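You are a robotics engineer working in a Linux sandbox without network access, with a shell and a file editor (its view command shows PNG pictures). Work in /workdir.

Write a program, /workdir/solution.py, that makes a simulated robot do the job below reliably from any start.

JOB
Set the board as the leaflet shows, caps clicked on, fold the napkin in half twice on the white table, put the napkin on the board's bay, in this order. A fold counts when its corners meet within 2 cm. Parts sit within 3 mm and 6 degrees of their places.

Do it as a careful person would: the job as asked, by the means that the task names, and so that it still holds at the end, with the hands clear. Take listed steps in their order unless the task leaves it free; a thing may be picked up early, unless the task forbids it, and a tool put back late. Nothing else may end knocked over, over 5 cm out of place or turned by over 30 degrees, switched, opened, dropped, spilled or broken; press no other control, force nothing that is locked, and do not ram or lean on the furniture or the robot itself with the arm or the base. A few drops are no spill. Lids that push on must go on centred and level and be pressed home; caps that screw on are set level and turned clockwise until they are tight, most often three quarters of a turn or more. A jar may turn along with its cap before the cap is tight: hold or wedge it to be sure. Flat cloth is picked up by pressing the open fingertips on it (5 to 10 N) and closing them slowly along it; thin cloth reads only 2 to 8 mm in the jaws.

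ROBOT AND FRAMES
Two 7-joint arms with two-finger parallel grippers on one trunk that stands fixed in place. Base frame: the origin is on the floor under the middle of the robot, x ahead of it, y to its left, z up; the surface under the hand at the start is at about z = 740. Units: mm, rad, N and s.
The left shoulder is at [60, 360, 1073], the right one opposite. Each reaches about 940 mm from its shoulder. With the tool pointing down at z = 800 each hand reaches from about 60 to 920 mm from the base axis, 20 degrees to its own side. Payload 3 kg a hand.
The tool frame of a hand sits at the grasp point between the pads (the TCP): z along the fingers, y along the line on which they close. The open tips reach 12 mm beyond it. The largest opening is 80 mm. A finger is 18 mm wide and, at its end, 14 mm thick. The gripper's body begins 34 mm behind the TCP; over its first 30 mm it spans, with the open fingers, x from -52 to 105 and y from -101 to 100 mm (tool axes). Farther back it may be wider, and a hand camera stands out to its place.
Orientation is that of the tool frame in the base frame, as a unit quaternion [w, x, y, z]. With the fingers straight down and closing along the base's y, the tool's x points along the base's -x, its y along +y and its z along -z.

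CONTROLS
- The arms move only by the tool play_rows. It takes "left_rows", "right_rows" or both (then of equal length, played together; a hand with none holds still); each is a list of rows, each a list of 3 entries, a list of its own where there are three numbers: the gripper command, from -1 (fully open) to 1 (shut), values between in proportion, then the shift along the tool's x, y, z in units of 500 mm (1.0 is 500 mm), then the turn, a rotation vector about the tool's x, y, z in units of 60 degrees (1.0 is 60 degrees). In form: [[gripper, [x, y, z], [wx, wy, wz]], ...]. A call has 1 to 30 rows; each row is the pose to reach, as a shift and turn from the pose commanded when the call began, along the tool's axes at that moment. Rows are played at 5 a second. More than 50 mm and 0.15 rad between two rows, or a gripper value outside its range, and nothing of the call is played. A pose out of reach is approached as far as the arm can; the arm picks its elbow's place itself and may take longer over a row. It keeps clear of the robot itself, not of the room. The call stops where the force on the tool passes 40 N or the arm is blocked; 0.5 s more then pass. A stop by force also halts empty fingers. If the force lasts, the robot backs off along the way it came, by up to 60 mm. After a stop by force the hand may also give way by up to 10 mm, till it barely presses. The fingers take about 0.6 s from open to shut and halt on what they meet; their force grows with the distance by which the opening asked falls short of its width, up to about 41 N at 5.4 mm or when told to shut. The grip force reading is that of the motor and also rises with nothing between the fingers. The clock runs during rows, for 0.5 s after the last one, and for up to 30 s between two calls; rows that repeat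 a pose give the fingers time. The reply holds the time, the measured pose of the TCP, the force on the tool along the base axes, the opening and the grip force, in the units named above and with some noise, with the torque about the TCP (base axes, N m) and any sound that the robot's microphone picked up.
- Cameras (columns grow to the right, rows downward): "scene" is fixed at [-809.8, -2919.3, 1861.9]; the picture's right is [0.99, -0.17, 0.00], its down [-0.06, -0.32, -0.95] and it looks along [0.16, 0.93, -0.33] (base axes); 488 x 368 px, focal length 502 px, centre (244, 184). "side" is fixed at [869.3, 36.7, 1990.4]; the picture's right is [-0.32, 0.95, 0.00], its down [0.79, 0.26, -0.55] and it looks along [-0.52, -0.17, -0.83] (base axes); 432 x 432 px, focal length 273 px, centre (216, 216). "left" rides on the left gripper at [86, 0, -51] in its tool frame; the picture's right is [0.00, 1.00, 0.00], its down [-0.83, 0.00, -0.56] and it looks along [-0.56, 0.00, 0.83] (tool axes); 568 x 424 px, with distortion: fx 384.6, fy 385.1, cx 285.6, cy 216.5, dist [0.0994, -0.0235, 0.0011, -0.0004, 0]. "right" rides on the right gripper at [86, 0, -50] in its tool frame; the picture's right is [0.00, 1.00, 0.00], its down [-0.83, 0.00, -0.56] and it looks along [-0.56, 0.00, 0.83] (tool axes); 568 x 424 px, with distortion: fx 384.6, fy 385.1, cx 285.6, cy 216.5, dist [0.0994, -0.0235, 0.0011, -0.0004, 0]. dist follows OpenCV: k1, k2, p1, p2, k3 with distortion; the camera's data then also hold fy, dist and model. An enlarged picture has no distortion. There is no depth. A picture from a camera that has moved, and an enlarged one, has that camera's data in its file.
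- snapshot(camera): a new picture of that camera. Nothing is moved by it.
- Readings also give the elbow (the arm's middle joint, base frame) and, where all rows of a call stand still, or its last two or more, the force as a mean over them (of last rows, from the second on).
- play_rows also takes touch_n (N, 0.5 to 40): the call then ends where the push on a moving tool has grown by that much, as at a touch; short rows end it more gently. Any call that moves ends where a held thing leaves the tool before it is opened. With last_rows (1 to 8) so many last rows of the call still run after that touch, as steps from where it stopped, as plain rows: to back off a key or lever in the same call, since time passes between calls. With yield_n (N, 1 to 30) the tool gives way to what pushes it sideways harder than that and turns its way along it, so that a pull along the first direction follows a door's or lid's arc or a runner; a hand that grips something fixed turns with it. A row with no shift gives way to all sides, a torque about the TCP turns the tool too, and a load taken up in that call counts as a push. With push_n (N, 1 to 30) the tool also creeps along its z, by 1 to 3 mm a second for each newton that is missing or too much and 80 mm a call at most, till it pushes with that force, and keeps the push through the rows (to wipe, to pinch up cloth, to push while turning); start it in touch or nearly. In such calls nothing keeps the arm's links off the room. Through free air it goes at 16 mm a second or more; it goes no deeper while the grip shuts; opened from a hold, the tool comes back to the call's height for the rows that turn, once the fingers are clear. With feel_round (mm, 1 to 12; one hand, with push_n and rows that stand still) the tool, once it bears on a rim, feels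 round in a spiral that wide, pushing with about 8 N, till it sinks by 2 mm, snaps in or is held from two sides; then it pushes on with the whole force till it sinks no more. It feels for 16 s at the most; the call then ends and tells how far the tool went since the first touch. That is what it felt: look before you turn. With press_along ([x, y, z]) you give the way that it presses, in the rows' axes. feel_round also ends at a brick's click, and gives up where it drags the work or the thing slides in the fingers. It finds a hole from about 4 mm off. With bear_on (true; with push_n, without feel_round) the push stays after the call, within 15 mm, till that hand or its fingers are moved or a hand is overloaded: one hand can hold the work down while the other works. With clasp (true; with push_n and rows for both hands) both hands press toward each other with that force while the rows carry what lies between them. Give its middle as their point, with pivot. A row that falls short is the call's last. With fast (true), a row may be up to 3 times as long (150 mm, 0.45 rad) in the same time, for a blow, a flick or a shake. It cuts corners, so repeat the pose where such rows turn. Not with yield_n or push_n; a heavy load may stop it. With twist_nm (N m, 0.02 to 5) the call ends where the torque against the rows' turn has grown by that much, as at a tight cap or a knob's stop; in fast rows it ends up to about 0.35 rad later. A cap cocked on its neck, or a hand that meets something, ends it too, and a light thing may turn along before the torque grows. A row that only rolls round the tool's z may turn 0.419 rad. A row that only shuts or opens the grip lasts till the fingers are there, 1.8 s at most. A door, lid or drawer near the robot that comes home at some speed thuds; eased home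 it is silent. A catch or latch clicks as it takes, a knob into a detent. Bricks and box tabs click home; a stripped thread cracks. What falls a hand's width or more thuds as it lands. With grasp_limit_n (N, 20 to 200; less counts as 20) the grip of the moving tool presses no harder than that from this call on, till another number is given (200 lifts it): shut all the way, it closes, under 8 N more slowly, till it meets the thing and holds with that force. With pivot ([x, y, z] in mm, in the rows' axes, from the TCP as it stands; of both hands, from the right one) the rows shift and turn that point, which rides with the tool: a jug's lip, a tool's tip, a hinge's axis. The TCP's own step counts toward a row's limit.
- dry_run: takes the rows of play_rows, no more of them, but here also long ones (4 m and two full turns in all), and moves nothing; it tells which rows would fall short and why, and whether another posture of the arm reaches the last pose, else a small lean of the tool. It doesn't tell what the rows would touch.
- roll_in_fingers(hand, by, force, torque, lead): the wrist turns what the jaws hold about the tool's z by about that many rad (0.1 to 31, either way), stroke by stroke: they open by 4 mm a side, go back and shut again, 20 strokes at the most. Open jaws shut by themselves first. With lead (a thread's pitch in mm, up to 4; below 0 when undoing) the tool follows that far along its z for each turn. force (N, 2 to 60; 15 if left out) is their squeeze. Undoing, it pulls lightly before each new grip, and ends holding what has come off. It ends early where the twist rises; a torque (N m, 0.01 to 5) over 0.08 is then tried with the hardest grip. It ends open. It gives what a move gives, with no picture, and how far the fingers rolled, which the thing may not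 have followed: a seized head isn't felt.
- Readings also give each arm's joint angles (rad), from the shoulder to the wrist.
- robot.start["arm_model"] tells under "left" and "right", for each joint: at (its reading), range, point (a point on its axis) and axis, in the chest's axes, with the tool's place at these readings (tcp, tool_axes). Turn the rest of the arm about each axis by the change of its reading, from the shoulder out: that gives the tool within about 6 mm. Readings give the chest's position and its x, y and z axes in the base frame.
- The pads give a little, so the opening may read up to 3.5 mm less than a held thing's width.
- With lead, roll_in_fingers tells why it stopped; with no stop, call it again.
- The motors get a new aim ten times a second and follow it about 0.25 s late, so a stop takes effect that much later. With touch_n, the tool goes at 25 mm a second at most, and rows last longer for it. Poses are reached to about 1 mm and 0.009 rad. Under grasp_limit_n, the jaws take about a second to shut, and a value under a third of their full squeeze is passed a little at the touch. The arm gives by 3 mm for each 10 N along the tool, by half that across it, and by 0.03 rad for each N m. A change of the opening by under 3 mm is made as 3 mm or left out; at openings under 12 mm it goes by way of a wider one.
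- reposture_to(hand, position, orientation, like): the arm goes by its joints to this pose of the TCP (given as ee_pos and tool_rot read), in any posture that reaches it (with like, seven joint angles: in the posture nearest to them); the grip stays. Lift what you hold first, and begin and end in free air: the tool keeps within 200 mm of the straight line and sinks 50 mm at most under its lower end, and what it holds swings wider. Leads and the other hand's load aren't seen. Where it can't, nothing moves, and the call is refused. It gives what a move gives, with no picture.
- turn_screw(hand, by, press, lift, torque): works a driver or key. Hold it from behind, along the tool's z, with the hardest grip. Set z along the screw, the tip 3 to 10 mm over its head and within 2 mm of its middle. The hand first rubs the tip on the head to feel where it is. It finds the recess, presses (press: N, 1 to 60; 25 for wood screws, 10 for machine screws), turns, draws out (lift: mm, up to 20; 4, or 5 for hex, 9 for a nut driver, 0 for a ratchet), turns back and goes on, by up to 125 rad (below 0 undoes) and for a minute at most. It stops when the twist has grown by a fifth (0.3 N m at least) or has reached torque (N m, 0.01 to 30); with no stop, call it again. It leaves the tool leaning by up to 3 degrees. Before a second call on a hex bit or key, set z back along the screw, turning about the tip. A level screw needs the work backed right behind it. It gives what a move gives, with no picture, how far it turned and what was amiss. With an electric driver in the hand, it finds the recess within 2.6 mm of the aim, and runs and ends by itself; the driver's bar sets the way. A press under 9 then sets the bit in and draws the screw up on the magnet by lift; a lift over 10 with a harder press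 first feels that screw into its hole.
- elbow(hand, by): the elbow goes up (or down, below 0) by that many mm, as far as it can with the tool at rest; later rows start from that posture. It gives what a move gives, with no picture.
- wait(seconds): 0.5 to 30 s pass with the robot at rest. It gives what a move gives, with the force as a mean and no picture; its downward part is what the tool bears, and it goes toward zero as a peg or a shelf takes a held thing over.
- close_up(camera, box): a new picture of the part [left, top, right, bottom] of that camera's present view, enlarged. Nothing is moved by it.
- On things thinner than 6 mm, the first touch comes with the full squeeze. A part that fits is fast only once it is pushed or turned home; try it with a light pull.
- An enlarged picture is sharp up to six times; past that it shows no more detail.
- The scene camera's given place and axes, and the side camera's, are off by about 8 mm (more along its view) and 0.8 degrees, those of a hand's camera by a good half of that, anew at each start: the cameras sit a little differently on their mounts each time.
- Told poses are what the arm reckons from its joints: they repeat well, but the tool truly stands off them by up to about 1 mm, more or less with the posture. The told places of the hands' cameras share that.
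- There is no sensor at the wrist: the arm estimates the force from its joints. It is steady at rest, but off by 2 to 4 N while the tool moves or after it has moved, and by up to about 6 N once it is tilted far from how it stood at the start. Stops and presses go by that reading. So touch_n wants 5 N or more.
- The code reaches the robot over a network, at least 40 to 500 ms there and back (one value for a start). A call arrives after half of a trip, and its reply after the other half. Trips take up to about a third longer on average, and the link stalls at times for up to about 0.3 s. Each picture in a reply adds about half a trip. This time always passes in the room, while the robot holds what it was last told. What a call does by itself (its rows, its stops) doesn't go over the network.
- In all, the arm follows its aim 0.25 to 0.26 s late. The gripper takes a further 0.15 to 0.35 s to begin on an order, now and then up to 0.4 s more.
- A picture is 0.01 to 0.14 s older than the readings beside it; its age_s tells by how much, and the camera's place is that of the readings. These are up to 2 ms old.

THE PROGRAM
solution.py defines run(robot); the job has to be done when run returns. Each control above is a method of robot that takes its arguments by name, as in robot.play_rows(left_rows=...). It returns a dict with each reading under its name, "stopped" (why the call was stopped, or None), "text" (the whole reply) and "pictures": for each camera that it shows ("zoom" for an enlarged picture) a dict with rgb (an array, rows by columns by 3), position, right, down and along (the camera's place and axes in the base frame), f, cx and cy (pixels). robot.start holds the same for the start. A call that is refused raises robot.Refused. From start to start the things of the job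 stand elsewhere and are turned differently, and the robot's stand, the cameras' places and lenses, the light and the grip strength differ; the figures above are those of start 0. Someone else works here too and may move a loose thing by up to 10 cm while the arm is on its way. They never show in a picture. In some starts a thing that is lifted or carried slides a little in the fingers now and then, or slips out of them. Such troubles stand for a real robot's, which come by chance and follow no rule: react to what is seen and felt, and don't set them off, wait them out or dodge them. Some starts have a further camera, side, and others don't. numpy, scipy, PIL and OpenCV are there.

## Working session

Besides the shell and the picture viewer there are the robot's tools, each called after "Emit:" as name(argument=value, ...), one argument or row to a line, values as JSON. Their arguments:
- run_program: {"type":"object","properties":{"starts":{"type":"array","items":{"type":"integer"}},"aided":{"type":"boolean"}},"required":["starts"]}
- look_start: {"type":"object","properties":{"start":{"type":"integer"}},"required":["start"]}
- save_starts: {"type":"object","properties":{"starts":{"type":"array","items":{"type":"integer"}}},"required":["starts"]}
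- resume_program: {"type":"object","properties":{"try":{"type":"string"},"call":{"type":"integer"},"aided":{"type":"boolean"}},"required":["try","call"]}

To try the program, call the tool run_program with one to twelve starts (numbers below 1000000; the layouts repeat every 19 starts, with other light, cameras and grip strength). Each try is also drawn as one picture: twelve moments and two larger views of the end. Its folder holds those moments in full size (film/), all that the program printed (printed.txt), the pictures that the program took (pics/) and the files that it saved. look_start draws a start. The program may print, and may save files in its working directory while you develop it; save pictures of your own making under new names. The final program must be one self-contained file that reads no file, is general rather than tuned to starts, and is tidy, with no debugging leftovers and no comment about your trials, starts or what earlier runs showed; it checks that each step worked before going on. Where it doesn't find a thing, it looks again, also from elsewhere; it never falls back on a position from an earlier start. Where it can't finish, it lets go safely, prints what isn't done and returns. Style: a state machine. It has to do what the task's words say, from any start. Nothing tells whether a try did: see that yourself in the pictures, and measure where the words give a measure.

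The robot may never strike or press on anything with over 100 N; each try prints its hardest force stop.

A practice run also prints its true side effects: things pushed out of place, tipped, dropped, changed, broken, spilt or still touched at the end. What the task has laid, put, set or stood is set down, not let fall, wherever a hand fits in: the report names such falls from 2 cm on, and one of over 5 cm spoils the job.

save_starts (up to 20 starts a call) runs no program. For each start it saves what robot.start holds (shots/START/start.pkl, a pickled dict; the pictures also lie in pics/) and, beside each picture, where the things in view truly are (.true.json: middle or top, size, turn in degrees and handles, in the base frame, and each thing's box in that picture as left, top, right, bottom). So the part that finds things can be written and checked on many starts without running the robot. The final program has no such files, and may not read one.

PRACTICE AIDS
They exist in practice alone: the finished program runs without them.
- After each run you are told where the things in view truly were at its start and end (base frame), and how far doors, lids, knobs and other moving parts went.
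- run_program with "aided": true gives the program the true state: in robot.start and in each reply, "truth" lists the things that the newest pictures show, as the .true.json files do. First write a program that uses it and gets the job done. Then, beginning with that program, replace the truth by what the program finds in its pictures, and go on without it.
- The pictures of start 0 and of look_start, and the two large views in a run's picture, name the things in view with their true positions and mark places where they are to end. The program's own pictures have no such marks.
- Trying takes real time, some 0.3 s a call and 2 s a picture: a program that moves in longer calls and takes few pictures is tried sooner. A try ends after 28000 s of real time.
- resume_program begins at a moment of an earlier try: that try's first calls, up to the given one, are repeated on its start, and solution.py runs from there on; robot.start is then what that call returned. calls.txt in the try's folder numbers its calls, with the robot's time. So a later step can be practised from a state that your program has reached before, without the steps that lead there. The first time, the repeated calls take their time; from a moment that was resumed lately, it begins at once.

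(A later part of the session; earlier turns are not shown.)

Emit:
run_program(
  starts=[856,859,861,864,866,867,868,858,862,871,855,865],
  aided=true,
)

```text
start 856: the program ran to its end; ended at 882 s after 498 calls; force stops 0; side effects: none; picture: runs/044_start856/film.png
truly, at the start (base frame, mm): small martini glass middle [709.0, 278.0, 796.0], turned 79.0 degrees; copper cup middle [762.0, 52.0, 761.0], turned 104.0 degrees; olive dish middle [568.0, -259.0, 753.0], turned -177.0 degrees; vermouth atomiser middle [781.0, -255.0, 778.0], turned -109.0 degrees; small carafe middle [774.0, -191.0, 784.0], turned -75.0 degrees; napkin middle [528.0, 155.0, 740.0], its own corners [[395.0, 291.0, 741.0], [391.0, 31.0, 742.0], [654.0, 24.0, 741.0], [658.0, 284.0, 741.0]], 100% lying open; white table top [725.0, 460.0, 740.0], turned 90.0 degrees; board's bay top [500.0, -110.0, 753.0], turned -90.0 degrees; green t-shirt middle [554.0, 651.0, 753.0], its own corners (two of the hem, then the upper outer ends) [[749.0, 426.0, 742.0], [749.0, 846.0, 741.0], [429.0, 905.0, 752.0], [444.0, 418.0, 776.0]], the middle of its top edge [417.0, 661.0, 743.0], 45% lying open; lemon bitters bottle middle [575.0, -445.0, 792.0], turned 12.0 degrees; martini board middle [565.0, -110.0, 751.0], turned -90.0 degrees; orange dasher middle [514.0, -470.0, 772.0], turned 90.0 degrees; plum bitters bottle middle [657.0, -445.0, 792.0], turned 12.0 degrees; orange bitters bottle middle [740.0, -445.0, 792.0], turned 0.0 degrees; folded green t-shirt middle [574.0, 1076.0, 769.0], turned -89.0 degrees; dasher holder middle [488.0, -595.0, 747.0], turned -90.0 degrees
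truly, at the end (base frame, mm): small martini glass middle [691.0, -45.0, 809.0], turned 54.0 degrees; copper cup middle [691.0, -171.0, 774.0], turned 111.0 degrees; olive dish middle [631.0, -105.0, 766.0], turned 137.0 degrees; vermouth atomiser middle [624.0, -184.0, 791.0], turned -102.0 degrees; small carafe middle [690.0, -171.0, 801.0], turned -72.0 degrees; carafe stopper middle [690.0, -171.0, 846.0], turned 27.0 degrees; napkin middle [528.0, 155.0, 740.0], its own corners [[395.0, 291.0, 741.0], [391.0, 31.0, 742.0], [654.0, 24.0, 741.0], [658.0, 284.0, 741.0]], 100% lying open; white table top [725.0, 460.0, 740.0], turned 90.0 degrees; board's bay top [500.0, -110.0, 753.0], turned -90.0 degrees; yellow dust cap middle [462.0, -570.0, 757.0], turned 90.0 degrees; purple dust cap middle [462.0, -620.0, 757.0], turned 90.0 degrees; purple dasher middle [514.0, -570.0, 772.0], turned 90.0 degrees; red dust cap middle [462.0, -520.0, 757.0], turned 90.0 degrees; red dasher middle [514.0, -620.0, 772.0], turned 90.0 degrees; green dasher middle [514.0, -520.0, 772.0], turned 90.0 degrees; orange dust cap middle [462.0, -670.0, 757.0], turned 90.0 degrees
grasp: the stopper is not under the fingers
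press: 34 is not a number from 1 to 30
press: 34 is not a number from 1 to 30
press: 34 is not a number from 1 to 30
press: 34 is not a number from 1 to 30
press: 34 is not a number from 1 to 30
press: 34 is not a number from 1 to 30
Not done: cap, napkin.

start 859: the simulator could not run this start; take another

start 861: the program ran to its end; ended at 1324 s after 637 calls; force stops 0; side effects: none; picture: runs/044_start861/film.png
truly, at the start (base frame, mm): small martini glass middle [814.0, 234.0, 796.0], turned 113.0 degrees; copper cup middle [731.0, -46.0, 761.0], turned 79.0 degrees; olive dish middle [473.0, -387.0, 753.0], turned 62.0 degrees; vermouth atomiser middle [561.0, -405.0, 778.0], turned 94.0 degrees; small carafe middle [714.0, -374.0, 784.0], turned -126.0 degrees; carafe stopper middle [737.0, 184.0, 752.0], turned 158.0 degrees; atomiser cap middle [798.0, 13.0, 752.0], turned -44.0 degrees; napkin middle [521.0, 96.0, 740.0], its own corners [[396.0, 239.0, 741.0], [377.0, -20.0, 742.0], [639.0, -42.0, 741.0], [658.0, 217.0, 741.0]], 100% lying open; white table top [725.0, 360.0, 740.0], turned 90.0 degrees; board's bay top [500.0, -210.0, 753.0], turned -90.0 degrees; martini board middle [565.0, -210.0, 751.0], turned -90.0 degrees; small holder middle [710.0, 54.0, 746.0], turned -90.0 degrees; lemon bitters bottle middle [575.0, -545.0, 792.0], turned 12.0 degrees; plum bitters bottle middle [657.0, -545.0, 792.0], turned 12.0 degrees; orange bitters bottle middle [740.0, -545.0, 792.0], turned 0.0 degrees
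truly, at the end (base frame, mm): small martini glass middle [689.0, -144.0, 809.0], turned 84.0 degrees; copper cup middle [690.0, -272.0, 774.0], turned 6.0 degrees; olive dish middle [631.0, -205.0, 766.0], turned 71.0 degrees; vermouth atomiser middle [509.0, -204.0, 763.0], turned -72.0 degrees; small carafe middle [691.0, -271.0, 801.0], turned -117.0 degrees; atomiser cap middle [540.0, -194.0, 764.0], turned 108.0 degrees; napkin middle [521.0, 96.0, 740.0], its own corners [[396.0, 239.0, 741.0], [377.0, -20.0, 742.0], [639.0, -42.0, 741.0], [658.0, 217.0, 741.0]], 100% lying open; white table top [725.0, 360.0, 740.0], turned 90.0 degrees; board's bay top [500.0, -210.0, 753.0], turned -90.0 degrees; blue dust cap middle [462.0, -570.0, 757.0], turned 90.0 degrees; red dust cap middle [462.0, -620.0, 757.0], turned 90.0 degrees; orange dasher middle [514.0, -570.0, 772.0], turned 90.0 degrees; green dasher middle [514.0, -620.0, 772.0], turned 90.0 degrees; yellow dust cap middle [462.0, -670.0, 757.0], turned 90.0 degrees; lemon bitters bottle middle [575.0, -545.0, 792.0], turned 12.0 degrees; purple dasher middle [514.0, -670.0, 772.0], turned 90.0 degrees
grasp: the cap is not under the fingers
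press: 34 is not a number from 1 to 30
press: 34 is not a number from 1 to 30
inspect: the cap did not stay where it was put
grasp: the cap is not under the fingers
grasp: the cap is not under the fingers
search: the cap is nowhere to be seen
grasp: the cap is not under the fingers
search: the cap is nowhere to be seen
Not done: cap, napkin.

start 864: the program ran to its end; ended at 834 s after 415 calls; force stops 0; side effects: none; picture: runs/044_start864/film.png
truly, at the start (base frame, mm): small martini glass middle [783.0, 268.0, 796.0], turned 31.0 degrees; copper cup middle [823.0, 58.0, 761.0], turned -90.0 degrees; olive dish middle [782.0, -268.0, 753.0], turned -37.0 degrees; vermouth atomiser middle [449.0, -250.0, 778.0], turned 120.0 degrees; small carafe middle [695.0, -263.0, 784.0], turned -151.0 degrees; carafe stopper middle [844.0, 170.0, 752.0], turned -175.0 degrees; atomiser cap middle [661.0, 191.0, 753.0], turned -168.0 degrees; napkin middle [578.0, 155.0, 740.0], its own corners [[445.0, 291.0, 741.0], [441.0, 31.0, 742.0], [704.0, 24.0, 741.0], [708.0, 284.0, 741.0]], 100% lying open; white table top [775.0, 460.0, 740.0], turned 90.0 degrees; board's bay top [550.0, -110.0, 753.0], turned -90.0 degrees; orange dust cap middle [512.0, -670.0, 757.0], turned 90.0 degrees; blue dasher middle [564.0, -670.0, 772.0], turned 90.0 degrees; purple dust cap middle [512.0, -620.0, 757.0], turned 90.0 degrees; red dasher middle [564.0, -620.0, 772.0], turned 90.0 degrees; juniper bitters bottle middle [610.0, -815.0, 792.0], turned 0.0 degrees; yellow dust cap middle [512.0, -570.0, 757.0], turned 90.0 degrees
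truly, at the end (base frame, mm): small martini glass middle [741.0, -45.0, 809.0], turned 7.0 degrees; copper cup middle [741.0, -171.0, 774.0], turned -129.0 degrees; olive dish middle [682.0, -105.0, 766.0], turned -12.0 degrees; vermouth atomiser middle [674.0, -184.0, 791.0], turned 155.0 degrees; small carafe middle [741.0, -171.0, 801.0], turned -144.0 degrees; atomiser cap middle [674.0, -184.0, 823.0], turned 162.0 degrees; napkin middle [548.0, -108.0, 757.0], its own corners [[535.0, -21.0, 758.0], [539.0, -18.0, 754.0], [538.0, -29.0, 755.0], [546.0, -22.0, 754.0]], 28% lying open; white table top [775.0, 460.0, 740.0], turned 90.0 degrees; board's bay top [550.0, -110.0, 753.0], turned -90.0 degrees; yellow dust cap middle [512.0, -570.0, 757.0], turned 90.0 degrees; purple dust cap middle [512.0, -620.0, 757.0], turned 90.0 degrees; red dust cap middle [512.0, -520.0, 757.0], turned 90.0 degrees; orange dust cap middle [512.0, -670.0, 757.0], turned 90.0 degrees; purple dasher middle [564.0, -570.0, 772.0], turned 90.0 degrees; red dasher middle [564.0, -620.0, 772.0], turned 90.0 degrees; dasher holder middle [538.0, -595.0, 747.0], turned -90.0 degrees
grasp: the cup is not under the fingers
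The board is set and the napkin lies in its bay.

start 866: the program ran to its end; ended at 802 s after 368 calls; force stops 0; side effects: none; picture: runs/044_start866/film.png
truly, at the start (base frame, mm): small martini glass middle [633.0, 299.0, 796.0], turned -55.0 degrees; copper cup middle [674.0, -1.0, 761.0], turned 172.0 degrees; olive dish middle [507.0, -335.0, 753.0], turned 180.0 degrees; vermouth atomiser middle [647.0, -304.0, 778.0], turned 41.0 degrees; small carafe middle [742.0, -359.0, 784.0], turned -57.0 degrees; carafe stopper middle [535.0, 109.0, 753.0], turned 116.0 degrees; atomiser cap middle [726.0, -186.0, 752.0], turned -120.0 degrees; napkin middle [478.0, 105.0, 740.0], its own corners [[345.0, 241.0, 741.0], [341.0, -19.0, 742.0], [604.0, -26.0, 741.0], [608.0, 234.0, 741.0]], 100% lying open; white table top [675.0, 410.0, 740.0], turned 90.0 degrees; board's bay top [450.0, -160.0, 753.0], turned -90.0 degrees; plum bitters bottle middle [607.0, -495.0, 792.0], turned 12.0 degrees; lemon bitters bottle middle [525.0, -495.0, 792.0], turned 12.0 degrees; orange bitters bottle middle [690.0, -495.0, 792.0], turned 0.0 degrees; small holder middle [660.0, 104.0, 746.0], turned -90.0 degrees; martini board middle [515.0, -160.0, 751.0], turned -90.0 degrees; bitters caddy middle [615.0, -680.0, 764.0], turned -90.0 degrees
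truly, at the end (base frame, mm): small martini glass middle [640.0, -95.0, 809.0], turned -86.0 degrees; copper cup middle [641.0, -222.0, 774.0], turned 160.0 degrees; olive dish middle [582.0, -155.0, 766.0], turned 102.0 degrees; vermouth atomiser middle [574.0, -233.0, 791.0], turned 129.0 degrees; small carafe middle [640.0, -221.0, 801.0], turned -79.0 degrees; atomiser cap middle [574.0, -233.0, 823.0], turned -90.0 degrees; napkin middle [466.0, -162.0, 758.0], its own corners [[478.0, -75.0, 759.0], [481.0, -79.0, 754.0], [478.0, -81.0, 754.0], [488.0, -78.0, 754.0]], 27% lying open; white table top [675.0, 410.0, 740.0], turned 90.0 degrees; board's bay top [450.0, -160.0, 753.0], turned -90.0 degrees; green dasher middle [464.0, -570.0, 772.0], turned 90.0 degrees; purple dasher middle [464.0, -620.0, 772.0], turned 90.0 degrees; red dust cap middle [412.0, -570.0, 757.0], turned 90.0 degrees; yellow dust cap middle [412.0, -620.0, 757.0], turned 90.0 degrees; orange dasher middle [464.0, -520.0, 772.0], turned 90.0 degrees; blue dust cap middle [412.0, -520.0, 757.0], turned 90.0 degrees; lemon bitters bottle middle [525.0, -495.0, 792.0], turned 12.0 degrees
carry: it slipped out of the fingers
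The board is set and the napkin lies in its bay.

start 867: the program ran to its end; ended at 850 s after 405 calls; force stops 0; side effects: none; picture: runs/044_start867/film.png
truly, at the start (base frame, mm): small martini glass middle [812.0, 380.0, 796.0], turned -36.0 degrees; copper cup middle [639.0, 455.0, 761.0], turned 118.0 degrees; olive dish middle [650.0, -183.0, 753.0], turned 70.0 degrees; vermouth atomiser middle [487.0, -179.0, 778.0], turned -68.0 degrees; small carafe middle [782.0, -111.0, 784.0], turned 27.0 degrees; carafe stopper middle [611.0, 302.0, 753.0], turned 10.0 degrees; atomiser cap middle [621.0, 189.0, 753.0], turned -64.0 degrees; napkin middle [528.0, 255.0, 740.0], its own corners [[395.0, 391.0, 741.0], [391.0, 131.0, 742.0], [654.0, 124.0, 741.0], [657.0, 384.0, 741.0]], 100% lying open; white table top [725.0, 560.0, 740.0], turned 90.0 degrees; board's bay top [500.0, -10.0, 753.0], turned -90.0 degrees; small holder middle [710.0, 254.0, 746.0], turned -90.0 degrees; martini board middle [565.0, -10.0, 751.0], turned -90.0 degrees; lemon bitters bottle middle [575.0, -345.0, 792.0], turned 12.0 degrees; plum bitters bottle middle [657.0, -345.0, 792.0], turned 12.0 degrees; orange bitters bottle middle [740.0, -345.0, 792.0], turned 0.0 degrees; leaflet middle [951.0, 12.0, 873.0], turned -88.0 degrees
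truly, at the end (base frame, mm): small martini glass middle [691.0, 55.0, 809.0], turned -63.0 degrees; copper cup middle [691.0, -72.0, 774.0], turned 74.0 degrees; olive dish middle [631.0, -4.0, 766.0], turned 55.0 degrees; vermouth atomiser middle [624.0, -84.0, 791.0], turned -35.0 degrees; small carafe middle [690.0, -72.0, 801.0], turned 32.0 degrees; atomiser cap middle [624.0, -84.0, 823.0], turned -85.0 degrees; napkin middle [512.0, 1.0, 757.0], its own corners [[513.0, 76.0, 761.0], [502.0, 95.0, 766.0], [503.0, 90.0, 765.0], [529.0, 79.0, 760.0]], 29% lying open; white table top [725.0, 560.0, 740.0], turned 90.0 degrees; board's bay top [500.0, -10.0, 753.0], turned -90.0 degrees; orange dust cap middle [462.0, -570.0, 757.0], turned 90.0 degrees; blue dasher middle [514.0, -570.0, 772.0], turned 90.0 degrees; purple dust cap middle [462.0, -520.0, 757.0], turned 90.0 degrees; red dasher middle [514.0, -520.0, 772.0], turned 90.0 degrees; yellow dust cap middle [462.0, -470.0, 757.0], turned 90.0 degrees; purple dasher middle [514.0, -470.0, 772.0], turned 90.0 degrees; dasher holder middle [488.0, -495.0, 747.0], turned -90.0 degrees
carry: it slipped out of the fingers
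The board is set and the napkin lies in its bay.

start 868: the program ran to its end; ended at 741 s after 397 calls; force stops 0; side effects: none; picture: runs/044_start868/film.png
truly, at the start (base frame, mm): small martini glass middle [751.0, 230.0, 796.0], turned 16.0 degrees; copper cup middle [781.0, -97.0, 761.0], turned -85.0 degrees; olive dish middle [721.0, -369.0, 753.0], turned -98.0 degrees; vermouth atomiser middle [473.0, -394.0, 778.0], turned 84.0 degrees; small carafe middle [647.0, -380.0, 784.0], turned 137.0 degrees; carafe stopper middle [798.0, 10.0, 752.0], turned -53.0 degrees; atomiser cap middle [597.0, 19.0, 753.0], turned 128.0 degrees; napkin middle [528.0, 55.0, 740.0], its own corners [[395.0, 191.0, 741.0], [391.0, -69.0, 742.0], [654.0, -76.0, 741.0], [658.0, 184.0, 741.0]], 100% lying open; white table top [725.0, 360.0, 740.0], turned 90.0 degrees; board's bay top [500.0, -210.0, 753.0], turned -90.0 degrees; martini board middle [565.0, -210.0, 751.0], turned -90.0 degrees; lemon bitters bottle middle [575.0, -545.0, 792.0], turned 12.0 degrees; plum bitters bottle middle [657.0, -545.0, 792.0], turned 12.0 degrees; small holder middle [710.0, 54.0, 746.0], turned -90.0 degrees; orange bitters bottle middle [740.0, -545.0, 792.0], turned 0.0 degrees; leaflet middle [933.0, -162.0, 873.0], turned -88.0 degrees
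truly, at the end (base frame, mm): small martini glass middle [691.0, -146.0, 809.0], turned -12.0 degrees; copper cup middle [690.0, -272.0, 774.0], turned -97.0 degrees; olive dish middle [631.0, -205.0, 766.0], turned -74.0 degrees; vermouth atomiser middle [624.0, -284.0, 791.0], turned 61.0 degrees; small carafe middle [689.0, -272.0, 801.0], turned 150.0 degrees; atomiser cap middle [624.0, -284.0, 823.0], turned 100.0 degrees; napkin middle [482.0, -211.0, 757.0], its own corners [[449.0, -129.0, 757.0], [450.0, -132.0, 754.0], [450.0, -137.0, 755.0], [457.0, -127.0, 754.0]], 27% lying open; white table top [725.0, 360.0, 740.0], turned 90.0 degrees; board's bay top [500.0, -210.0, 753.0], turned -90.0 degrees; blue dust cap middle [462.0, -570.0, 757.0], turned 90.0 degrees; red dust cap middle [462.0, -620.0, 757.0], turned 90.0 degrees; orange dasher middle [514.0, -570.0, 772.0], turned 90.0 degrees; green dasher middle [514.0, -620.0, 772.0], turned 90.0 degrees; yellow dust cap middle [462.0, -670.0, 757.0], turned 90.0 degrees; purple dasher middle [514.0, -670.0, 772.0], turned 90.0 degrees; lemon bitters bottle middle [575.0, -545.0, 792.0], turned 12.0 degrees
The board is set and the napkin lies in its bay.

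start 858: the simulator could not run this start; take another

start 862: the simulator could not run this start; take another

start 871: the program ran to its end; ended at 707 s after 378 calls; force stops 1, the hardest at 40 N; side effects: none; picture: runs/044_start871/film.png
truly, at the start (base frame, mm): small martini glass middle [696.0, 198.0, 796.0], turned 175.0 degrees; copper cup middle [587.0, -7.0, 761.0], turned 92.0 degrees; olive dish middle [484.0, -322.0, 753.0], turned -49.0 degrees; vermouth atomiser middle [308.0, -356.0, 778.0], turned -62.0 degrees; small carafe middle [617.0, -333.0, 784.0], turned -51.0 degrees; napkin middle [428.0, 105.0, 740.0], its own corners [[295.0, 241.0, 741.0], [291.0, -19.0, 742.0], [554.0, -26.0, 741.0], [558.0, 234.0, 741.0]], 100% lying open; white table top [625.0, 410.0, 740.0], turned 90.0 degrees; board's bay top [400.0, -160.0, 753.0], turned -90.0 degrees; martini board middle [465.0, -160.0, 751.0], turned -90.0 degrees; leaflet middle [768.0, -132.0, 873.0], turned -92.0 degrees; small holder middle [610.0, 104.0, 746.0], turned -90.0 degrees; lemon bitters bottle middle [475.0, -495.0, 792.0], turned 12.0 degrees; plum bitters bottle middle [557.0, -495.0, 792.0], turned 12.0 degrees; orange bitters bottle middle [640.0, -495.0, 792.0], turned 0.0 degrees
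truly, at the end (base frame, mm): small martini glass middle [590.0, -96.0, 809.0], turned 148.0 degrees; copper cup middle [591.0, -222.0, 774.0], turned 31.0 degrees; olive dish middle [531.0, -155.0, 766.0], turned -57.0 degrees; vermouth atomiser middle [523.0, -233.0, 791.0], turned -18.0 degrees; small carafe middle [590.0, -222.0, 801.0], turned -40.0 degrees; atomiser cap middle [523.0, -233.0, 823.0], turned -157.0 degrees; napkin middle [383.0, -161.0, 757.0], its own corners [[353.0, -78.0, 760.0], [354.0, -79.0, 754.0], [352.0, -86.0, 755.0], [358.0, -77.0, 754.0]], 27% lying open; white table top [625.0, 410.0, 740.0], turned 90.0 degrees; board's bay top [400.0, -160.0, 753.0], turned -90.0 degrees; green dasher middle [414.0, -570.0, 772.0], turned 90.0 degrees; purple dasher middle [414.0, -620.0, 772.0], turned 90.0 degrees; lemon bitters bottle middle [475.0, -495.0, 792.0], turned 12.0 degrees; orange dasher middle [414.0, -520.0, 772.0], turned 90.0 degrees; red dasher middle [414.0, -670.0, 772.0], turned 90.0 degrees; green t-shirt middle [454.0, 601.0, 753.0], its own corners (two of the hem, then the upper outer ends) [[649.0, 376.0, 742.0], [649.0, 796.0, 741.0], [329.0, 855.0, 752.0], [344.0, 368.0, 776.0]], the middle of its top edge [317.0, 611.0, 743.0], 45% lying open; dasher holder middle [388.0, -645.0, 747.0], turned -90.0 degrees
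grasp: the dish is not under the fingers
The board is set and the napkin lies in its bay.

start 855: the program ran to its end; ended at 692 s after 374 calls; force stops 0; side effects: none; picture: runs/044_start855/film.png
truly, at the start (base frame, mm): small martini glass middle [675.0, 222.0, 796.0], turned 63.0 degrees; copper cup middle [652.0, -3.0, 761.0], turned 176.0 degrees; olive dish middle [451.0, -311.0, 753.0], turned 174.0 degrees; vermouth atomiser middle [384.0, -330.0, 778.0], turned -99.0 degrees; small carafe middle [777.0, -339.0, 784.0], turned -33.0 degrees; carafe stopper middle [765.0, 179.0, 752.0], turned 30.0 degrees; atomiser cap middle [721.0, -190.0, 752.0], turned -12.0 degrees; napkin middle [478.0, 105.0, 740.0], its own corners [[345.0, 241.0, 741.0], [341.0, -19.0, 742.0], [604.0, -26.0, 741.0], [608.0, 234.0, 741.0]], 100% lying open; white table top [675.0, 410.0, 740.0], turned 90.0 degrees; board's bay top [450.0, -160.0, 753.0], turned -90.0 degrees; martini board middle [515.0, -160.0, 751.0], turned -90.0 degrees; lemon bitters bottle middle [525.0, -495.0, 792.0], turned 12.0 degrees; orange dasher middle [464.0, -520.0, 772.0], turned 90.0 degrees; small holder middle [660.0, 104.0, 746.0], turned -90.0 degrees; plum bitters bottle middle [607.0, -495.0, 792.0], turned 12.0 degrees; orange bitters bottle middle [690.0, -495.0, 792.0], turned 0.0 degrees
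truly, at the end (base frame, mm): small martini glass middle [639.0, -95.0, 809.0], turned 38.0 degrees; copper cup middle [640.0, -222.0, 774.0], turned 149.0 degrees; olive dish middle [581.0, -155.0, 766.0], turned 128.0 degrees; vermouth atomiser middle [574.0, -234.0, 791.0], turned -63.0 degrees; small carafe middle [639.0, -222.0, 801.0], turned -21.0 degrees; atomiser cap middle [574.0, -234.0, 823.0], turned 22.0 degrees; napkin middle [465.0, -154.0, 756.0], its own corners [[475.0, -69.0, 759.0], [475.0, -65.0, 754.0], [474.0, -74.0, 755.0], [484.0, -71.0, 755.0]], 27% lying open; board's bay top [450.0, -160.0, 753.0], turned -90.0 degrees; green dasher middle [464.0, -570.0, 772.0], turned 90.0 degrees; purple dasher middle [464.0, -620.0, 772.0], turned 90.0 degrees; red dust cap middle [412.0, -570.0, 757.0], turned 90.0 degrees; yellow dust cap middle [412.0, -620.0, 757.0], turned 90.0 degrees; orange dasher middle [464.0, -520.0, 772.0], turned 90.0 degrees; blue dust cap middle [412.0, -520.0, 757.0], turned 90.0 degrees; red dasher middle [464.0, -670.0, 772.0], turned 90.0 degrees; lemon bitters bottle middle [525.0, -495.0, 792.0], turned 12.0 degrees
The board is set and the napkin lies in its bay.

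start 865: the simulator could not run this start; take another
```

```bash
cd /workdir; ls runs | grep ^044; python cs.py 044; grep -E "STATE|NOTE|FAIL|>" runs/044_start856/log.txt | grep -n -A60 "STATE choose.*atomiser" | tail -75 | cut -c1-230
```

```text
044_start855
044_start856
044_start858
044_start859
044_start861
044_start862
044_start864
044_start865
044_start866
044_start867
044_start868
044_start871
855 L0  w=[2.5,2.4] firs:3 w=6.0 seco:10 turn:10 !L w=5.7 pinc:11 lift:10 down:10 drag:10
856 L1  FAIL(the stopper is not under the fingers) FAIL(34 is not a number from 1 to 30')) FAIL(34 is not a number from 1 to 30')) FAIL(34 is not a number from 1 to 30')) FAIL(34 is not a number from 1 to 30')) FAIL(34 is not a number from 1 to 30')) FAIL(34 is not a number from 1 to 30'))
858 L3  
859 L4  
861 L6  FAIL(the cap is not under the fingers') () FAIL(34 is not a number from 1 to 30')) FAIL(34 is not a number from 1 to 30')) FAIL(the cap did not stay where it was pu) FAIL(the cap is not under the fingers') () FAIL(the cap is not under the fingers') () FAIL(the cap is nowhere to be seen')) FAIL(the cap is not under the fingers') () FAIL(the cap is nowhere to be seen'))
862 L7  
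864 L9  FAIL(the cup is not under the fingers') () w=[2.4,2.1] firs:3 w=5.7 seco:11 turn:14 !L w=5.7 pinc:14 lift:15 down:12 drag:11
865 L10  
866 L11  FAIL(it slipped out of the fingers')) w=[2.2,2.4] firs:3 w=5.6 seco:12 turn:12 !L w=4.4 pinc:10 lift:10 down:12 drag:11
867 L12  FAIL(it slipped out of the fingers')) w=[2.2,2.2] firs:3 w=6.8 seco:9 turn:11 w=6.8 pinc:10 !L lift:11 down:11 drag:11 !L !L w=7.0 pinc:15 lift:13 down:31 drag:31
868 L13  w=[2.6,2.0] firs:2 w=5.6 seco:12 turn:12 w=7.9 pinc:11 !L lift:10 down:10 drag:10 turn:10 !L w=6.3 pinc:11 lift:11 down:11 drag:12
871 L16  FAIL(the dish is not under the fingers')) !F w=[2.4,2.2] firs:4 w=4.6 seco:10 turn:10 w=8.0 pinc:10 !L lift:10 down:10 drag:10
107:STATE choose atomiser t=493 real=1469
108-STATE examine cap t=493 real=1469
109-NOTE examine cap 0.47 [604.96, 43.75, 752.0] [0.0, 0.0, 1.0] 0.31 [604.92, 43.26, 752.0] [-0.0, -0.0, -1.0] 0.2 [604.29, 47.65, 750.4] [0.22, -0.98, 0.0]
110-STATE choose cap t=502 real=1491
111-NOTE cap right [605.   43.7 759.    6.5   0. ] [ 624.2 -183.3  830.    17.4    0. ] True 16
112-STATE grasp cap t=514 real=1515
113-NOTE grasp cap [-0.15, 0.05, 0.0] 0.4
114-STATE carry cap t=521 real=1531
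115-STATE align cap t=530 real=1560
116-NOTE align cap [-0.19, 0.12, -0.07] 0.58 [0.0, 0.11, 0.0] 0.45 drop 0 firm [0.06, 0.23, 0.24] 0.38 loose [-0.98, 0.22, 0.65] 1.32 0.45
117-STATE set_down cap t=531 real=1565
118-NOTE set_down cap [0.73, 0.57, 0.74]
119-STATE release cap t=541 real=1595
120-     > heard: snap
121-STATE inspect cap t=544 real=1600
122-NOTE inspect cap [0.91, 0.51, 0.0] 0.48
123-STATE press cap t=547 real=1605
124-FAIL press Refused('34 is not a number from 1 to 30') 
125-STATE recover cap t=562 real=1630
126-STATE choose cap t=566 real=1637
127-NOTE cap right [ 625.1 -182.7  830.    17.4    0. ] [ 624.2 -183.2  830.    17.4    0. ] True 19
128-STATE grasp cap t=573 real=1648
129-NOTE grasp cap [0.24, 0.04, 0.0] 0.45
130-STATE carry cap t=580 real=1658
131-STATE align cap t=584 real=1668
132-NOTE align cap [0.29, 0.06, 0.04] 0.63 [0.29, 0.15, 0.0] 0.24 drop 0 firm [0.04, 0.35, 0.02] 0.31 loose [-1.28, 0.23, 1.25] 1.17 0.5
133-STATE set_down cap t=585 real=1673
134-NOTE set_down cap [0.46, 0.27, 8.82] short 7.6 0.2 0.42 [0.42, 0.26]
135-STATE align cap t=595 real=1702
136-NOTE align cap [-0.03, -0.17, 0.01] 0.65 [0.65, -0.61, 0.0] 0.25 drop 0 firm [0.02, 0.03, 0.17] 0.34 loose [-1.57, 0.02, 1.07] 1.51 0.5
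137-STATE set_down cap t=596 real=1711
138-NOTE set_down cap [-0.13, -0.08, 8.66] short 7.61 0.22 0.36 [0.36, 0.24]
139-STATE align cap t=607 real=1738
140-NOTE align cap [-0.12, -0.2, 0.05] 0.67 [0.51, -0.74, 0.0] 0.24 drop 0 firm [-0.07, -0.03, -0.08] 0.29 loose [-1.87, -0.18, 1.34] 1.74 0.51
141-STATE set_down cap t=608 real=1742
142-NOTE set_down cap [-1.17, -0.24, 1.45]
143-STATE release cap t=616 real=1760
144-STATE inspect cap t=620 real=1765
145-NOTE inspect cap [0.3, 1.0, 0.0] 0.47
146-STATE press cap t=622 real=1769
147-FAIL press Refused('34 is not a number from 1 to 30') 
148-STATE recover cap t=637 real=1791
149-STATE choose cap t=641 real=1799
150-NOTE cap right [ 624.5 -182.2  830.    17.5    0. ] [ 624.2 -183.2  830.    17.4    0. ] True 21
151-STATE grasp cap t=649 real=1813
152-NOTE grasp cap [0.46, 0.15, 0.0] 0.47
153-STATE carry cap t=656 real=1827
154-STATE align cap t=660 real=1839
155-NOTE align cap [0.27, 0.25, -0.08] 0.64 [-0.65, -0.59, 0.0] 0.23 drop 0 firm [0.0, -0.07, 0.21] 0.4 loose [-1.4, -0.01, 1.2] 0.37 0.5
156-STATE set_down cap t=661 real=1846
157-NOTE set_down cap [0.57, 0.03, 0.01]
158-STATE release cap t=671 real=1878
159-STATE inspect cap t=675 real=1884
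160-NOTE inspect cap [-0.09, -0.3, 0.0] 0.47
161-STATE press cap t=677 real=1890
162-FAIL press Refused('34 is not a number from 1 to 30') 
163-STATE recover cap t=692 real=1923
164-STATE choose cap t=697 real=1933
165-NOTE cap right [ 624.1 -183.5  830.    17.4    0. ] [ 624.2 -183.2  830.    17.4    0. ] True 20
166-STATE grasp cap t=704 real=1951
167-NOTE grasp cap [-0.44, -0.04, 0.0] 0.48
```

```bash
cd /workdir; awk '/STATE set_down cap t=531/,/STATE choose cap t=566/' runs/044_start856/log.txt | cut -c1-220; echo ....; awk '/STATE set_down cap t=661/,/STATE choose cap t=697/' runs/044_start856/log.txt | cut -c1-220
```

```text
STATE set_down cap t=531 real=1565
  t=532.8 [3] {'touch_n': 7} r [625.2, -183.2, 863.9] F=[1.3, 0.5, 3.0] T=[-0.07, 0.04, -0.03] w=20.0 gf=25.2
  t=534.0 [2] {'touch_n': 7} r [624.0, -183.6, 857.8] F=[1.0, 0.1, 2.0] T=[-0.1, -0.05, -0.03] w=20.0 gf=25.0
  t=535.2 [2] {'touch_n': 7} r [624.2, -183.9, 851.7] F=[-0.5, 0.8, 0.8] T=[-0.24, -0.19, -0.04] w=20.0 gf=25.2
  t=536.4 [2] {'touch_n': 7} r [624.2, -183.9, 851.7] F=[-0.6, 0.7, 0.8] T=[-0.21, -0.19, -0.04] w=20.0 gf=24.5
  t=537.5 [2] {'touch_n': 7} r [625.3, -182.9, 851.5] F=[-1.1, 0.3, 0.6] T=[-0.16, -0.23, -0.08] w=20.0 gf=25.1
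  t=540.9 [13] {'touch_n': 5.5} r [625.3, -182.8, 830.4] F=[1.0, 0.1, 2.5] T=[-0.17, -0.14, -0.05] w=20.0 gf=24.7 STOP stopped in row 13 (right hand): the force on the tool changed by as much as was asked; the commanded 
NOTE set_down cap [0.73, 0.57, 0.74]
STATE release cap t=541 real=1595
  t=542.3 [2]  r [625.2, -182.8, 830.3] F=[1.0, 0.1, 2.0] T=[-0.17, -0.14, -0.05] w=31.8 gf=0.0
     > heard: snap
  t=544.0 [5]  r [624.9, -183.3, 871.4] F=[-0.5, 0.8, 0.4] T=[-0.2, -0.17, 0.01] w=31.8 gf=0.1
STATE inspect cap t=544 real=1600
  t=545.5 [1]  r [624.6, -182.9, 906.8] F=[1.0, 0.0, 0.0] T=[0.01, -0.06, 0.0] w=79.9 gf=0.1
  t=546.7 [2]  r [624.6, -182.9, 906.8] F=[0.9, 0.1, 0.0] T=[0.0, -0.1, 0.0] w=79.9 gf=0.0
  SHOT 61 right inspect [624.0, -183.0, 824.0] tilt 0
NOTE inspect cap [0.91, 0.51, 0.0] 0.48
STATE press cap t=547 real=1605
  t=548.7 [4]  r [625.4, -182.9, 892.8] F=[0.0, 0.1, 1.1] T=[-0.14, -0.11, -0.07] w=79.9 gf=0.0
  t=552.3 [2]  r [625.6, -182.8, 892.9] F=[0.6, 1.0, 1.0] T=[-0.2, -0.07, -0.08] w=0.0 gf=0.2
  t=554.3 [4]  r [625.1, -182.7, 854.9] F=[-0.5, 0.9, 2.8] T=[-0.21, -0.13, -0.11] w=0.0 gf=0.0
  t=556.0 [5] {'touch_n': 5.5} r [625.5, -182.4, 848.2] F=[-0.5, 0.0, 6.7] T=[-0.11, -0.01, -0.14] w=0.0 gf=0.1
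  t=558.8 [10] {'push_n': 15} r [626.6, -182.0, 848.1] F=[-1.6, -1.1, 15.4] T=[-0.09, 0.02, -0.14] w=0.0 gf=0.0
  t=561.5 [10] {'push_n': 19} r [627.0, -182.0, 848.0] F=[-2.0, -1.2, 18.5] T=[-0.1, 0.05, -0.13] w=0.0 gf=0.0
FAIL press Refused('34 is not a number from 1 to 30') 
STATE recover cap t=562 real=1630
  t=563.9 [2]  r [626.6, -181.8, 848.3] F=[0.1, 0.4, 3.8] T=[-0.17, -0.06, -0.16] w=11.8 gf=0.0
  t=565.6 [5]  r [624.9, -182.8, 899.5] F=[0.3, 0.7, 0.0] T=[-0.2, -0.1, -0.06] w=11.8 gf=0.1
STATE choose cap t=566 real=1637
....
STATE set_down cap t=661 real=1846
  t=663.0 [3] {'touch_n': 7} r [623.8, -182.9, 864.4] F=[-0.1, 0.0, 2.4] T=[-0.07, -0.18, 0.0] w=20.0 gf=25.3
  t=664.2 [2] {'touch_n': 7} r [624.0, -183.2, 858.5] F=[0.6, -0.6, 1.1] T=[-0.13, -0.24, -0.04] w=20.0 gf=25.2
  t=665.4 [2] {'touch_n': 7} r [623.7, -183.6, 851.6] F=[0.5, 0.0, 1.7] T=[-0.19, -0.27, 0.07] w=20.0 gf=25.4
  t=666.6 [2] {'touch_n': 7} r [624.0, -183.7, 852.8] F=[0.1, 0.1, 0.9] T=[-0.22, -0.35, 0.03] w=20.0 gf=25.5
  t=667.7 [2] {'touch_n': 7} r [623.9, -183.7, 852.8] F=[0.2, 0.2, 1.1] T=[-0.22, -0.35, 0.02] w=20.0 gf=25.2
  t=671.3 [13] {'touch_n': 5.5} r [624.6, -183.2, 830.3] F=[0.1, 0.9, 2.5] T=[-0.37, -0.27, 0.01] w=20.0 gf=24.3 STOP stopped in row 13 (right hand): the force on the tool changed by as much as was asked; the commanded p
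NOTE set_down cap [0.57, 0.03, 0.01]
STATE release cap t=671 real=1878
  t=672.9 [2]  r [624.6, -183.2, 830.3] F=[0.0, 0.9, 2.0] T=[-0.36, -0.26, 0.01] w=31.8 gf=0.1
  t=674.6 [5]  r [623.8, -182.6, 871.8] F=[0.0, 0.8, -0.9] T=[-0.11, -0.21, -0.12] w=31.8 gf=0.1
STATE inspect cap t=675 real=1884
  t=676.1 [1]  r [624.3, -182.9, 907.4] F=[0.4, -0.1, -0.8] T=[-0.08, -0.11, 0.08] w=79.9 gf=0.1
  t=677.3 [2]  r [624.4, -182.8, 907.3] F=[0.4, -0.2, -0.7] T=[-0.05, -0.1, 0.08] w=79.9 gf=0.1
  SHOT 73 right inspect [623.0, -184.0, 824.0] tilt 0
NOTE inspect cap [-0.09, -0.3, 0.0] 0.47
STATE press cap t=677 real=1890
  t=679.3 [4]  r [624.2, -183.7, 893.2] F=[-1.1, 0.4, 2.0] T=[-0.09, -0.23, 0.23] w=79.9 gf=0.0
  t=682.5 [2]  r [624.0, -183.5, 892.8] F=[-0.2, -0.4, 0.8] T=[-0.13, -0.19, 0.23] w=0.0 gf=0.0
  t=684.5 [4]  r [624.4, -183.9, 855.7] F=[-0.4, 1.8, 1.6] T=[-0.22, -0.22, 0.03] w=0.0 gf=0.1
  t=686.8 [6] {'touch_n': 5.5} r [624.3, -183.3, 848.5] F=[0.3, -0.2, 1.9] T=[-0.07, -0.23, 0.14] w=0.0 gf=0.0 STOP stopped in row 6 (right hand): the force on the tool changed by as much as was asked; the commanded pose
  t=689.5 [10] {'push_n': 15} r [625.6, -182.5, 848.3] F=[-1.0, 0.6, 14.1] T=[-0.29, -0.18, 0.05] w=0.0 gf=0.1
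  t=692.3 [10] {'push_n': 19} r [626.0, -182.8, 848.0] F=[-1.2, 0.8, 18.7] T=[-0.27, -0.16, 0.01] w=0.0 gf=0.0
FAIL press Refused('34 is not a number from 1 to 30') 
STATE recover cap t=692 real=1923
  t=694.8 [2]  r [625.9, -182.8, 848.4] F=[-0.2, 0.6, 0.3] T=[-0.27, -0.32, 0.03] w=11.8 gf=0.1
  t=696.6 [5]  r [624.5, -184.0, 897.1] F=[0.0, 0.3, -0.6] T=[-0.05, -0.29, 0.06] w=11.8 gf=0.0
STATE choose cap t=697 real=1933
```

```bash
cd /workdir; grep -E "STATE|NOTE|FAIL|>|SHOT" runs/044_start861/log.txt | awk '/STATE choose atomiser/{f=1} f' | grep -v "STATE \(carry\|release\|recover\|align\|set_down\|grasp\|inspect\)" | cut -c1-230 | tail -120
```

```text
  SHOT 73 right search [620.0, -396.0, 751.0] tilt 90
NOTE search cap 0.31 [620.56, -395.51, 750.4] [0.09, -1.0, 0.0]
STATE examine cap t=716 real=1846
  SHOT 74 right examine [620.0, -396.0, 751.0] tilt 90
  SHOT 75 right examine [620.0, -396.0, 751.0] tilt 90
NOTE examine cap 0.33 [620.25, -396.51, 750.4] [0.11, -0.99, 0.0] 0.33 [620.08, -396.62, 750.4] [0.08, -1.0, 0.0] 0.31 [620.14, -396.05, 750.4] [-0.11, 0.99, 0.0]
STATE choose cap t=730 real=1872
NOTE cap right [ 621.  -403.5  757.5  -83.8  -40. ] [ 526.5 -201.8  777.    18.7   29. ] False 75
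  SHOT 76 right choose [620.0, -396.0, 751.0] tilt 90
  SHOT 77 right grasp [620.0, -396.0, 751.0] tilt 90
NOTE grasp cap [-0.31, 0.84, 0.02] 0.4
  SHOT 78 right align [527.0, -201.0, 799.0] tilt 58
NOTE align cap [2.75, 3.5, -0.03] 0.45 drop 8 firm [-0.01, -0.21, -8.03] 0.12 loose [-0.53, -0.24, -8.05] 0.48 0.13
NOTE set_down cap [1.21, 0.02, 12.06]
STATE choose cap t=765 real=1947
STATE examine cap t=765 real=1947
  SHOT 79 left examine [537.0, -195.0, 764.0] tilt 90
  SHOT 80 left examine [537.0, -195.0, 764.0] tilt 90
NOTE examine cap 0.29 [535.37, -195.19, 763.4] [0.95, 0.32, 0.0] 0.29 [535.61, -195.18, 763.4] [-0.95, -0.32, 0.0] 0.27 [535.44, -195.35, 763.4] [0.97, 0.26, 0.0]
STATE choose cap t=781 real=1971
NOTE cap right [ 542.  -192.9  770.5   18.9  -35. ] [ 535.1 -191.1  777.   -85.9   34. ] False 78
  SHOT 81 right choose [537.0, -195.0, 764.0] tilt 90
STATE choose cap t=802 real=1997
NOTE cap left [ 530.2 -198.2  770.1 -160.7  -50. ] [ 535.1 -190.   773.5  -74.4   34.7] False 62
  SHOT 82 left choose [537.0, -195.0, 764.0] tilt 90
  SHOT 83 left grasp [537.0, -195.0, 764.0] tilt 90
FAIL grasp Failed('the cap is not under the fingers') (array([ 0.2, -0.4,  0. ]), 0.3859976037347972)
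STATE choose cap t=832 real=2052
STATE search cap t=832 real=2052
  SHOT 84 right search [538.0, -195.0, 764.0] tilt 90
  SHOT 85 right search [538.0, -195.0, 764.0] tilt 90
NOTE search cap 0.26 [538.89, -194.59, 763.4] [0.94, 0.35, 0.0]
STATE examine cap t=852 real=2095
  SHOT 86 left examine [538.0, -195.0, 764.0] tilt 90
  SHOT 87 left examine [538.0, -195.0, 764.0] tilt 90
NOTE examine cap 0.34 [536.91, -194.93, 763.4] [0.95, 0.32, 0.0] 0.33 [537.79, -194.34, 763.4] [-0.94, -0.34, 0.0] 0.25 [537.44, -190.45, 763.4] [0.89, 0.46, 0.0]
STATE choose cap t=872 real=2123
NOTE cap right [ 543.5 -192.7  767.5   18.5    0. ] [ 537.  -198.2  769.    18.7    0. ] False 121
  SHOT 88 right choose [538.0, -195.0, 764.0] tilt 90
STATE choose cap t=890 real=2143
NOTE cap left [ 531.2 -197.8  770.1 -160.9  -50. ] [ 536.2 -189.7  773.5  -74.3   34.7] False 62
  SHOT 89 left choose [538.0, -195.0, 764.0] tilt 90
  SHOT 90 left grasp [538.0, -195.0, 764.0] tilt 90
FAIL grasp Failed('the cap is not under the fingers') (array([ 0.1, -0.2,  0. ]), 0.3843754574846224)
STATE choose cap t=920 real=2184
STATE search cap t=920 real=2184
  SHOT 91 right search [538.0, -195.0, 764.0] tilt 90
  SHOT 92 right search [538.0, -195.0, 764.0] tilt 90
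  SHOT 93 right search [538.0, -195.0, 764.0] tilt 90
  SHOT 94 right search [538.0, -195.0, 764.0] tilt 90
  SHOT 95 right search [538.0, -195.0, 764.0] tilt 90
  SHOT 96 right search [538.0, -195.0, 764.0] tilt 90
  SHOT 97 right search [538.0, -195.0, 764.0] tilt 90
  SHOT 98 right search [538.0, -195.0, 764.0] tilt 90
  SHOT 99 left search [538.0, -195.0, 764.0] tilt 90
  SHOT 100 left search [538.0, -195.0, 764.0] tilt 90
  SHOT 101 right search [538.0, -195.0, 764.0] tilt 90
  SHOT 102 right search [538.0, -195.0, 764.0] tilt 90
  SHOT 103 left search [538.0, -195.0, 764.0] tilt 90
  SHOT 104 left search
  SHOT 105 left search
  SHOT 106 left search
  SHOT 107 left search
  SHOT 108 left search
FAIL search Failed('the cap is nowhere to be seen') 
STATE choose cap t=1041 real=2409
STATE search cap t=1041 real=2409
  SHOT 109 right search [538.0, -195.0, 764.0] tilt 90
  SHOT 110 right search [538.0, -195.0, 764.0] tilt 90
  SHOT 111 right search [538.0, -195.0, 764.0] tilt 90
  SHOT 112 right search [538.0, -195.0, 764.0] tilt 90
NOTE search cap 0.22 [537.82, -195.0, 763.4] [0.96, 0.3, 0.0]
STATE examine cap t=1071 real=2463
  SHOT 113 left examine [538.0, -195.0, 764.0] tilt 90
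  SHOT 114 left examine [538.0, -195.0, 764.0] tilt 90
NOTE examine cap 0.25 [536.75, -194.62, 763.4] [0.95, 0.31, 0.0] 0.23 [537.08, -194.6, 763.4] [-0.95, -0.33, 0.0] 0.18 [536.93, -190.76, 763.4] [0.83, 0.55, 0.0]
STATE choose cap t=1090 real=2499
NOTE cap right [ 543.4 -192.4  767.5   18.4    0. ] [ 537.  -198.2  769.    18.7    0. ] False 121
  SHOT 115 right choose [538.0, -195.0, 764.0] tilt 90
STATE choose cap t=1110 real=2543
NOTE cap left [ 531.9 -197.9  770.1 -161.3  -50. ] [ 536.9 -189.9  773.5  -74.3   34.7] False 62
  SHOT 116 left choose [538.0, -195.0, 764.0] tilt 90
  SHOT 117 left grasp [538.0, -195.0, 764.0] tilt 90
FAIL grasp Failed('the cap is not under the fingers') (array([-0.4, -0.1,  0.1]), 0.39352660470691797)
STATE choose cap t=1140 real=2595
STATE search cap t=1140 real=2595
  SHOT 118 right search [540.0, -194.0, 764.0] tilt 90
  SHOT 119 right search [540.0, -194.0, 764.0] tilt 90
  SHOT 120 right search [540.0, -194.0, 764.0] tilt 90
  SHOT 121 right search [540.0, -194.0, 764.0] tilt 90
  SHOT 122 right search [540.0, -194.0, 764.0] tilt 90
  SHOT 123 right search [540.0, -194.0, 764.0] tilt 90
  SHOT 124 right search [540.0, -194.0, 764.0] tilt 90
  SHOT 125 right search [540.0, -194.0, 764.0] tilt 90
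  SHOT 126 left search [540.0, -194.0, 764.0] tilt 90
  SHOT 127 left search [540.0, -194.0, 764.0] tilt 90
  SHOT 128 right search [540.0, -194.0, 764.0] tilt 90
  SHOT 129 right search [540.0, -194.0, 764.0] tilt 90
  SHOT 130 left search [540.0, -194.0, 764.0] tilt 90
  SHOT 131 left search
  SHOT 132 left search
  SHOT 133 left search
  SHOT 134 left search
  SHOT 135 left search
FAIL search Failed('the cap is nowhere to be seen') 
STATE choose cap t=1264 real=2839
STATE search cap t=1264 real=2839
  SHOT 136 right search [540.0, -194.0, 764.0] tilt 90
  SHOT 137 right search [540.0, -194.0, 764.0] tilt 90
NOTE search cap 0.26 [541.74, -193.71, 763.4] [0.94, 0.34, 0.0]
STATE examine cap t=1278 real=2866
  SHOT 138 left examine [540.0, -194.0, 764.0] tilt 90
  SHOT 139 left examine [540.0, -194.0, 764.0] tilt 90
NOTE examine cap 0.28 [539.23, -193.92, 763.4] [0.95, 0.31, 0.0] 0.25 [539.98, -193.74, 763.4] [-0.95, -0.3, 0.0] 0.22 [539.08, -190.76, 763.4] [-0.9, -0.44, 0.0]
STATE choose cap t=1298 real=2905
NOTE cap right [ 545.9 -191.8  767.5   17.8    0. ] [ 537.  -198.2  769.    18.7    0. ] False 121
  SHOT 140 right choose [540.0, -194.0, 764.0] tilt 90
STATE choose cap t=1318 real=2945
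STATE finish cap t=1318 real=2945
STATE report cap t=1324 real=2953
```

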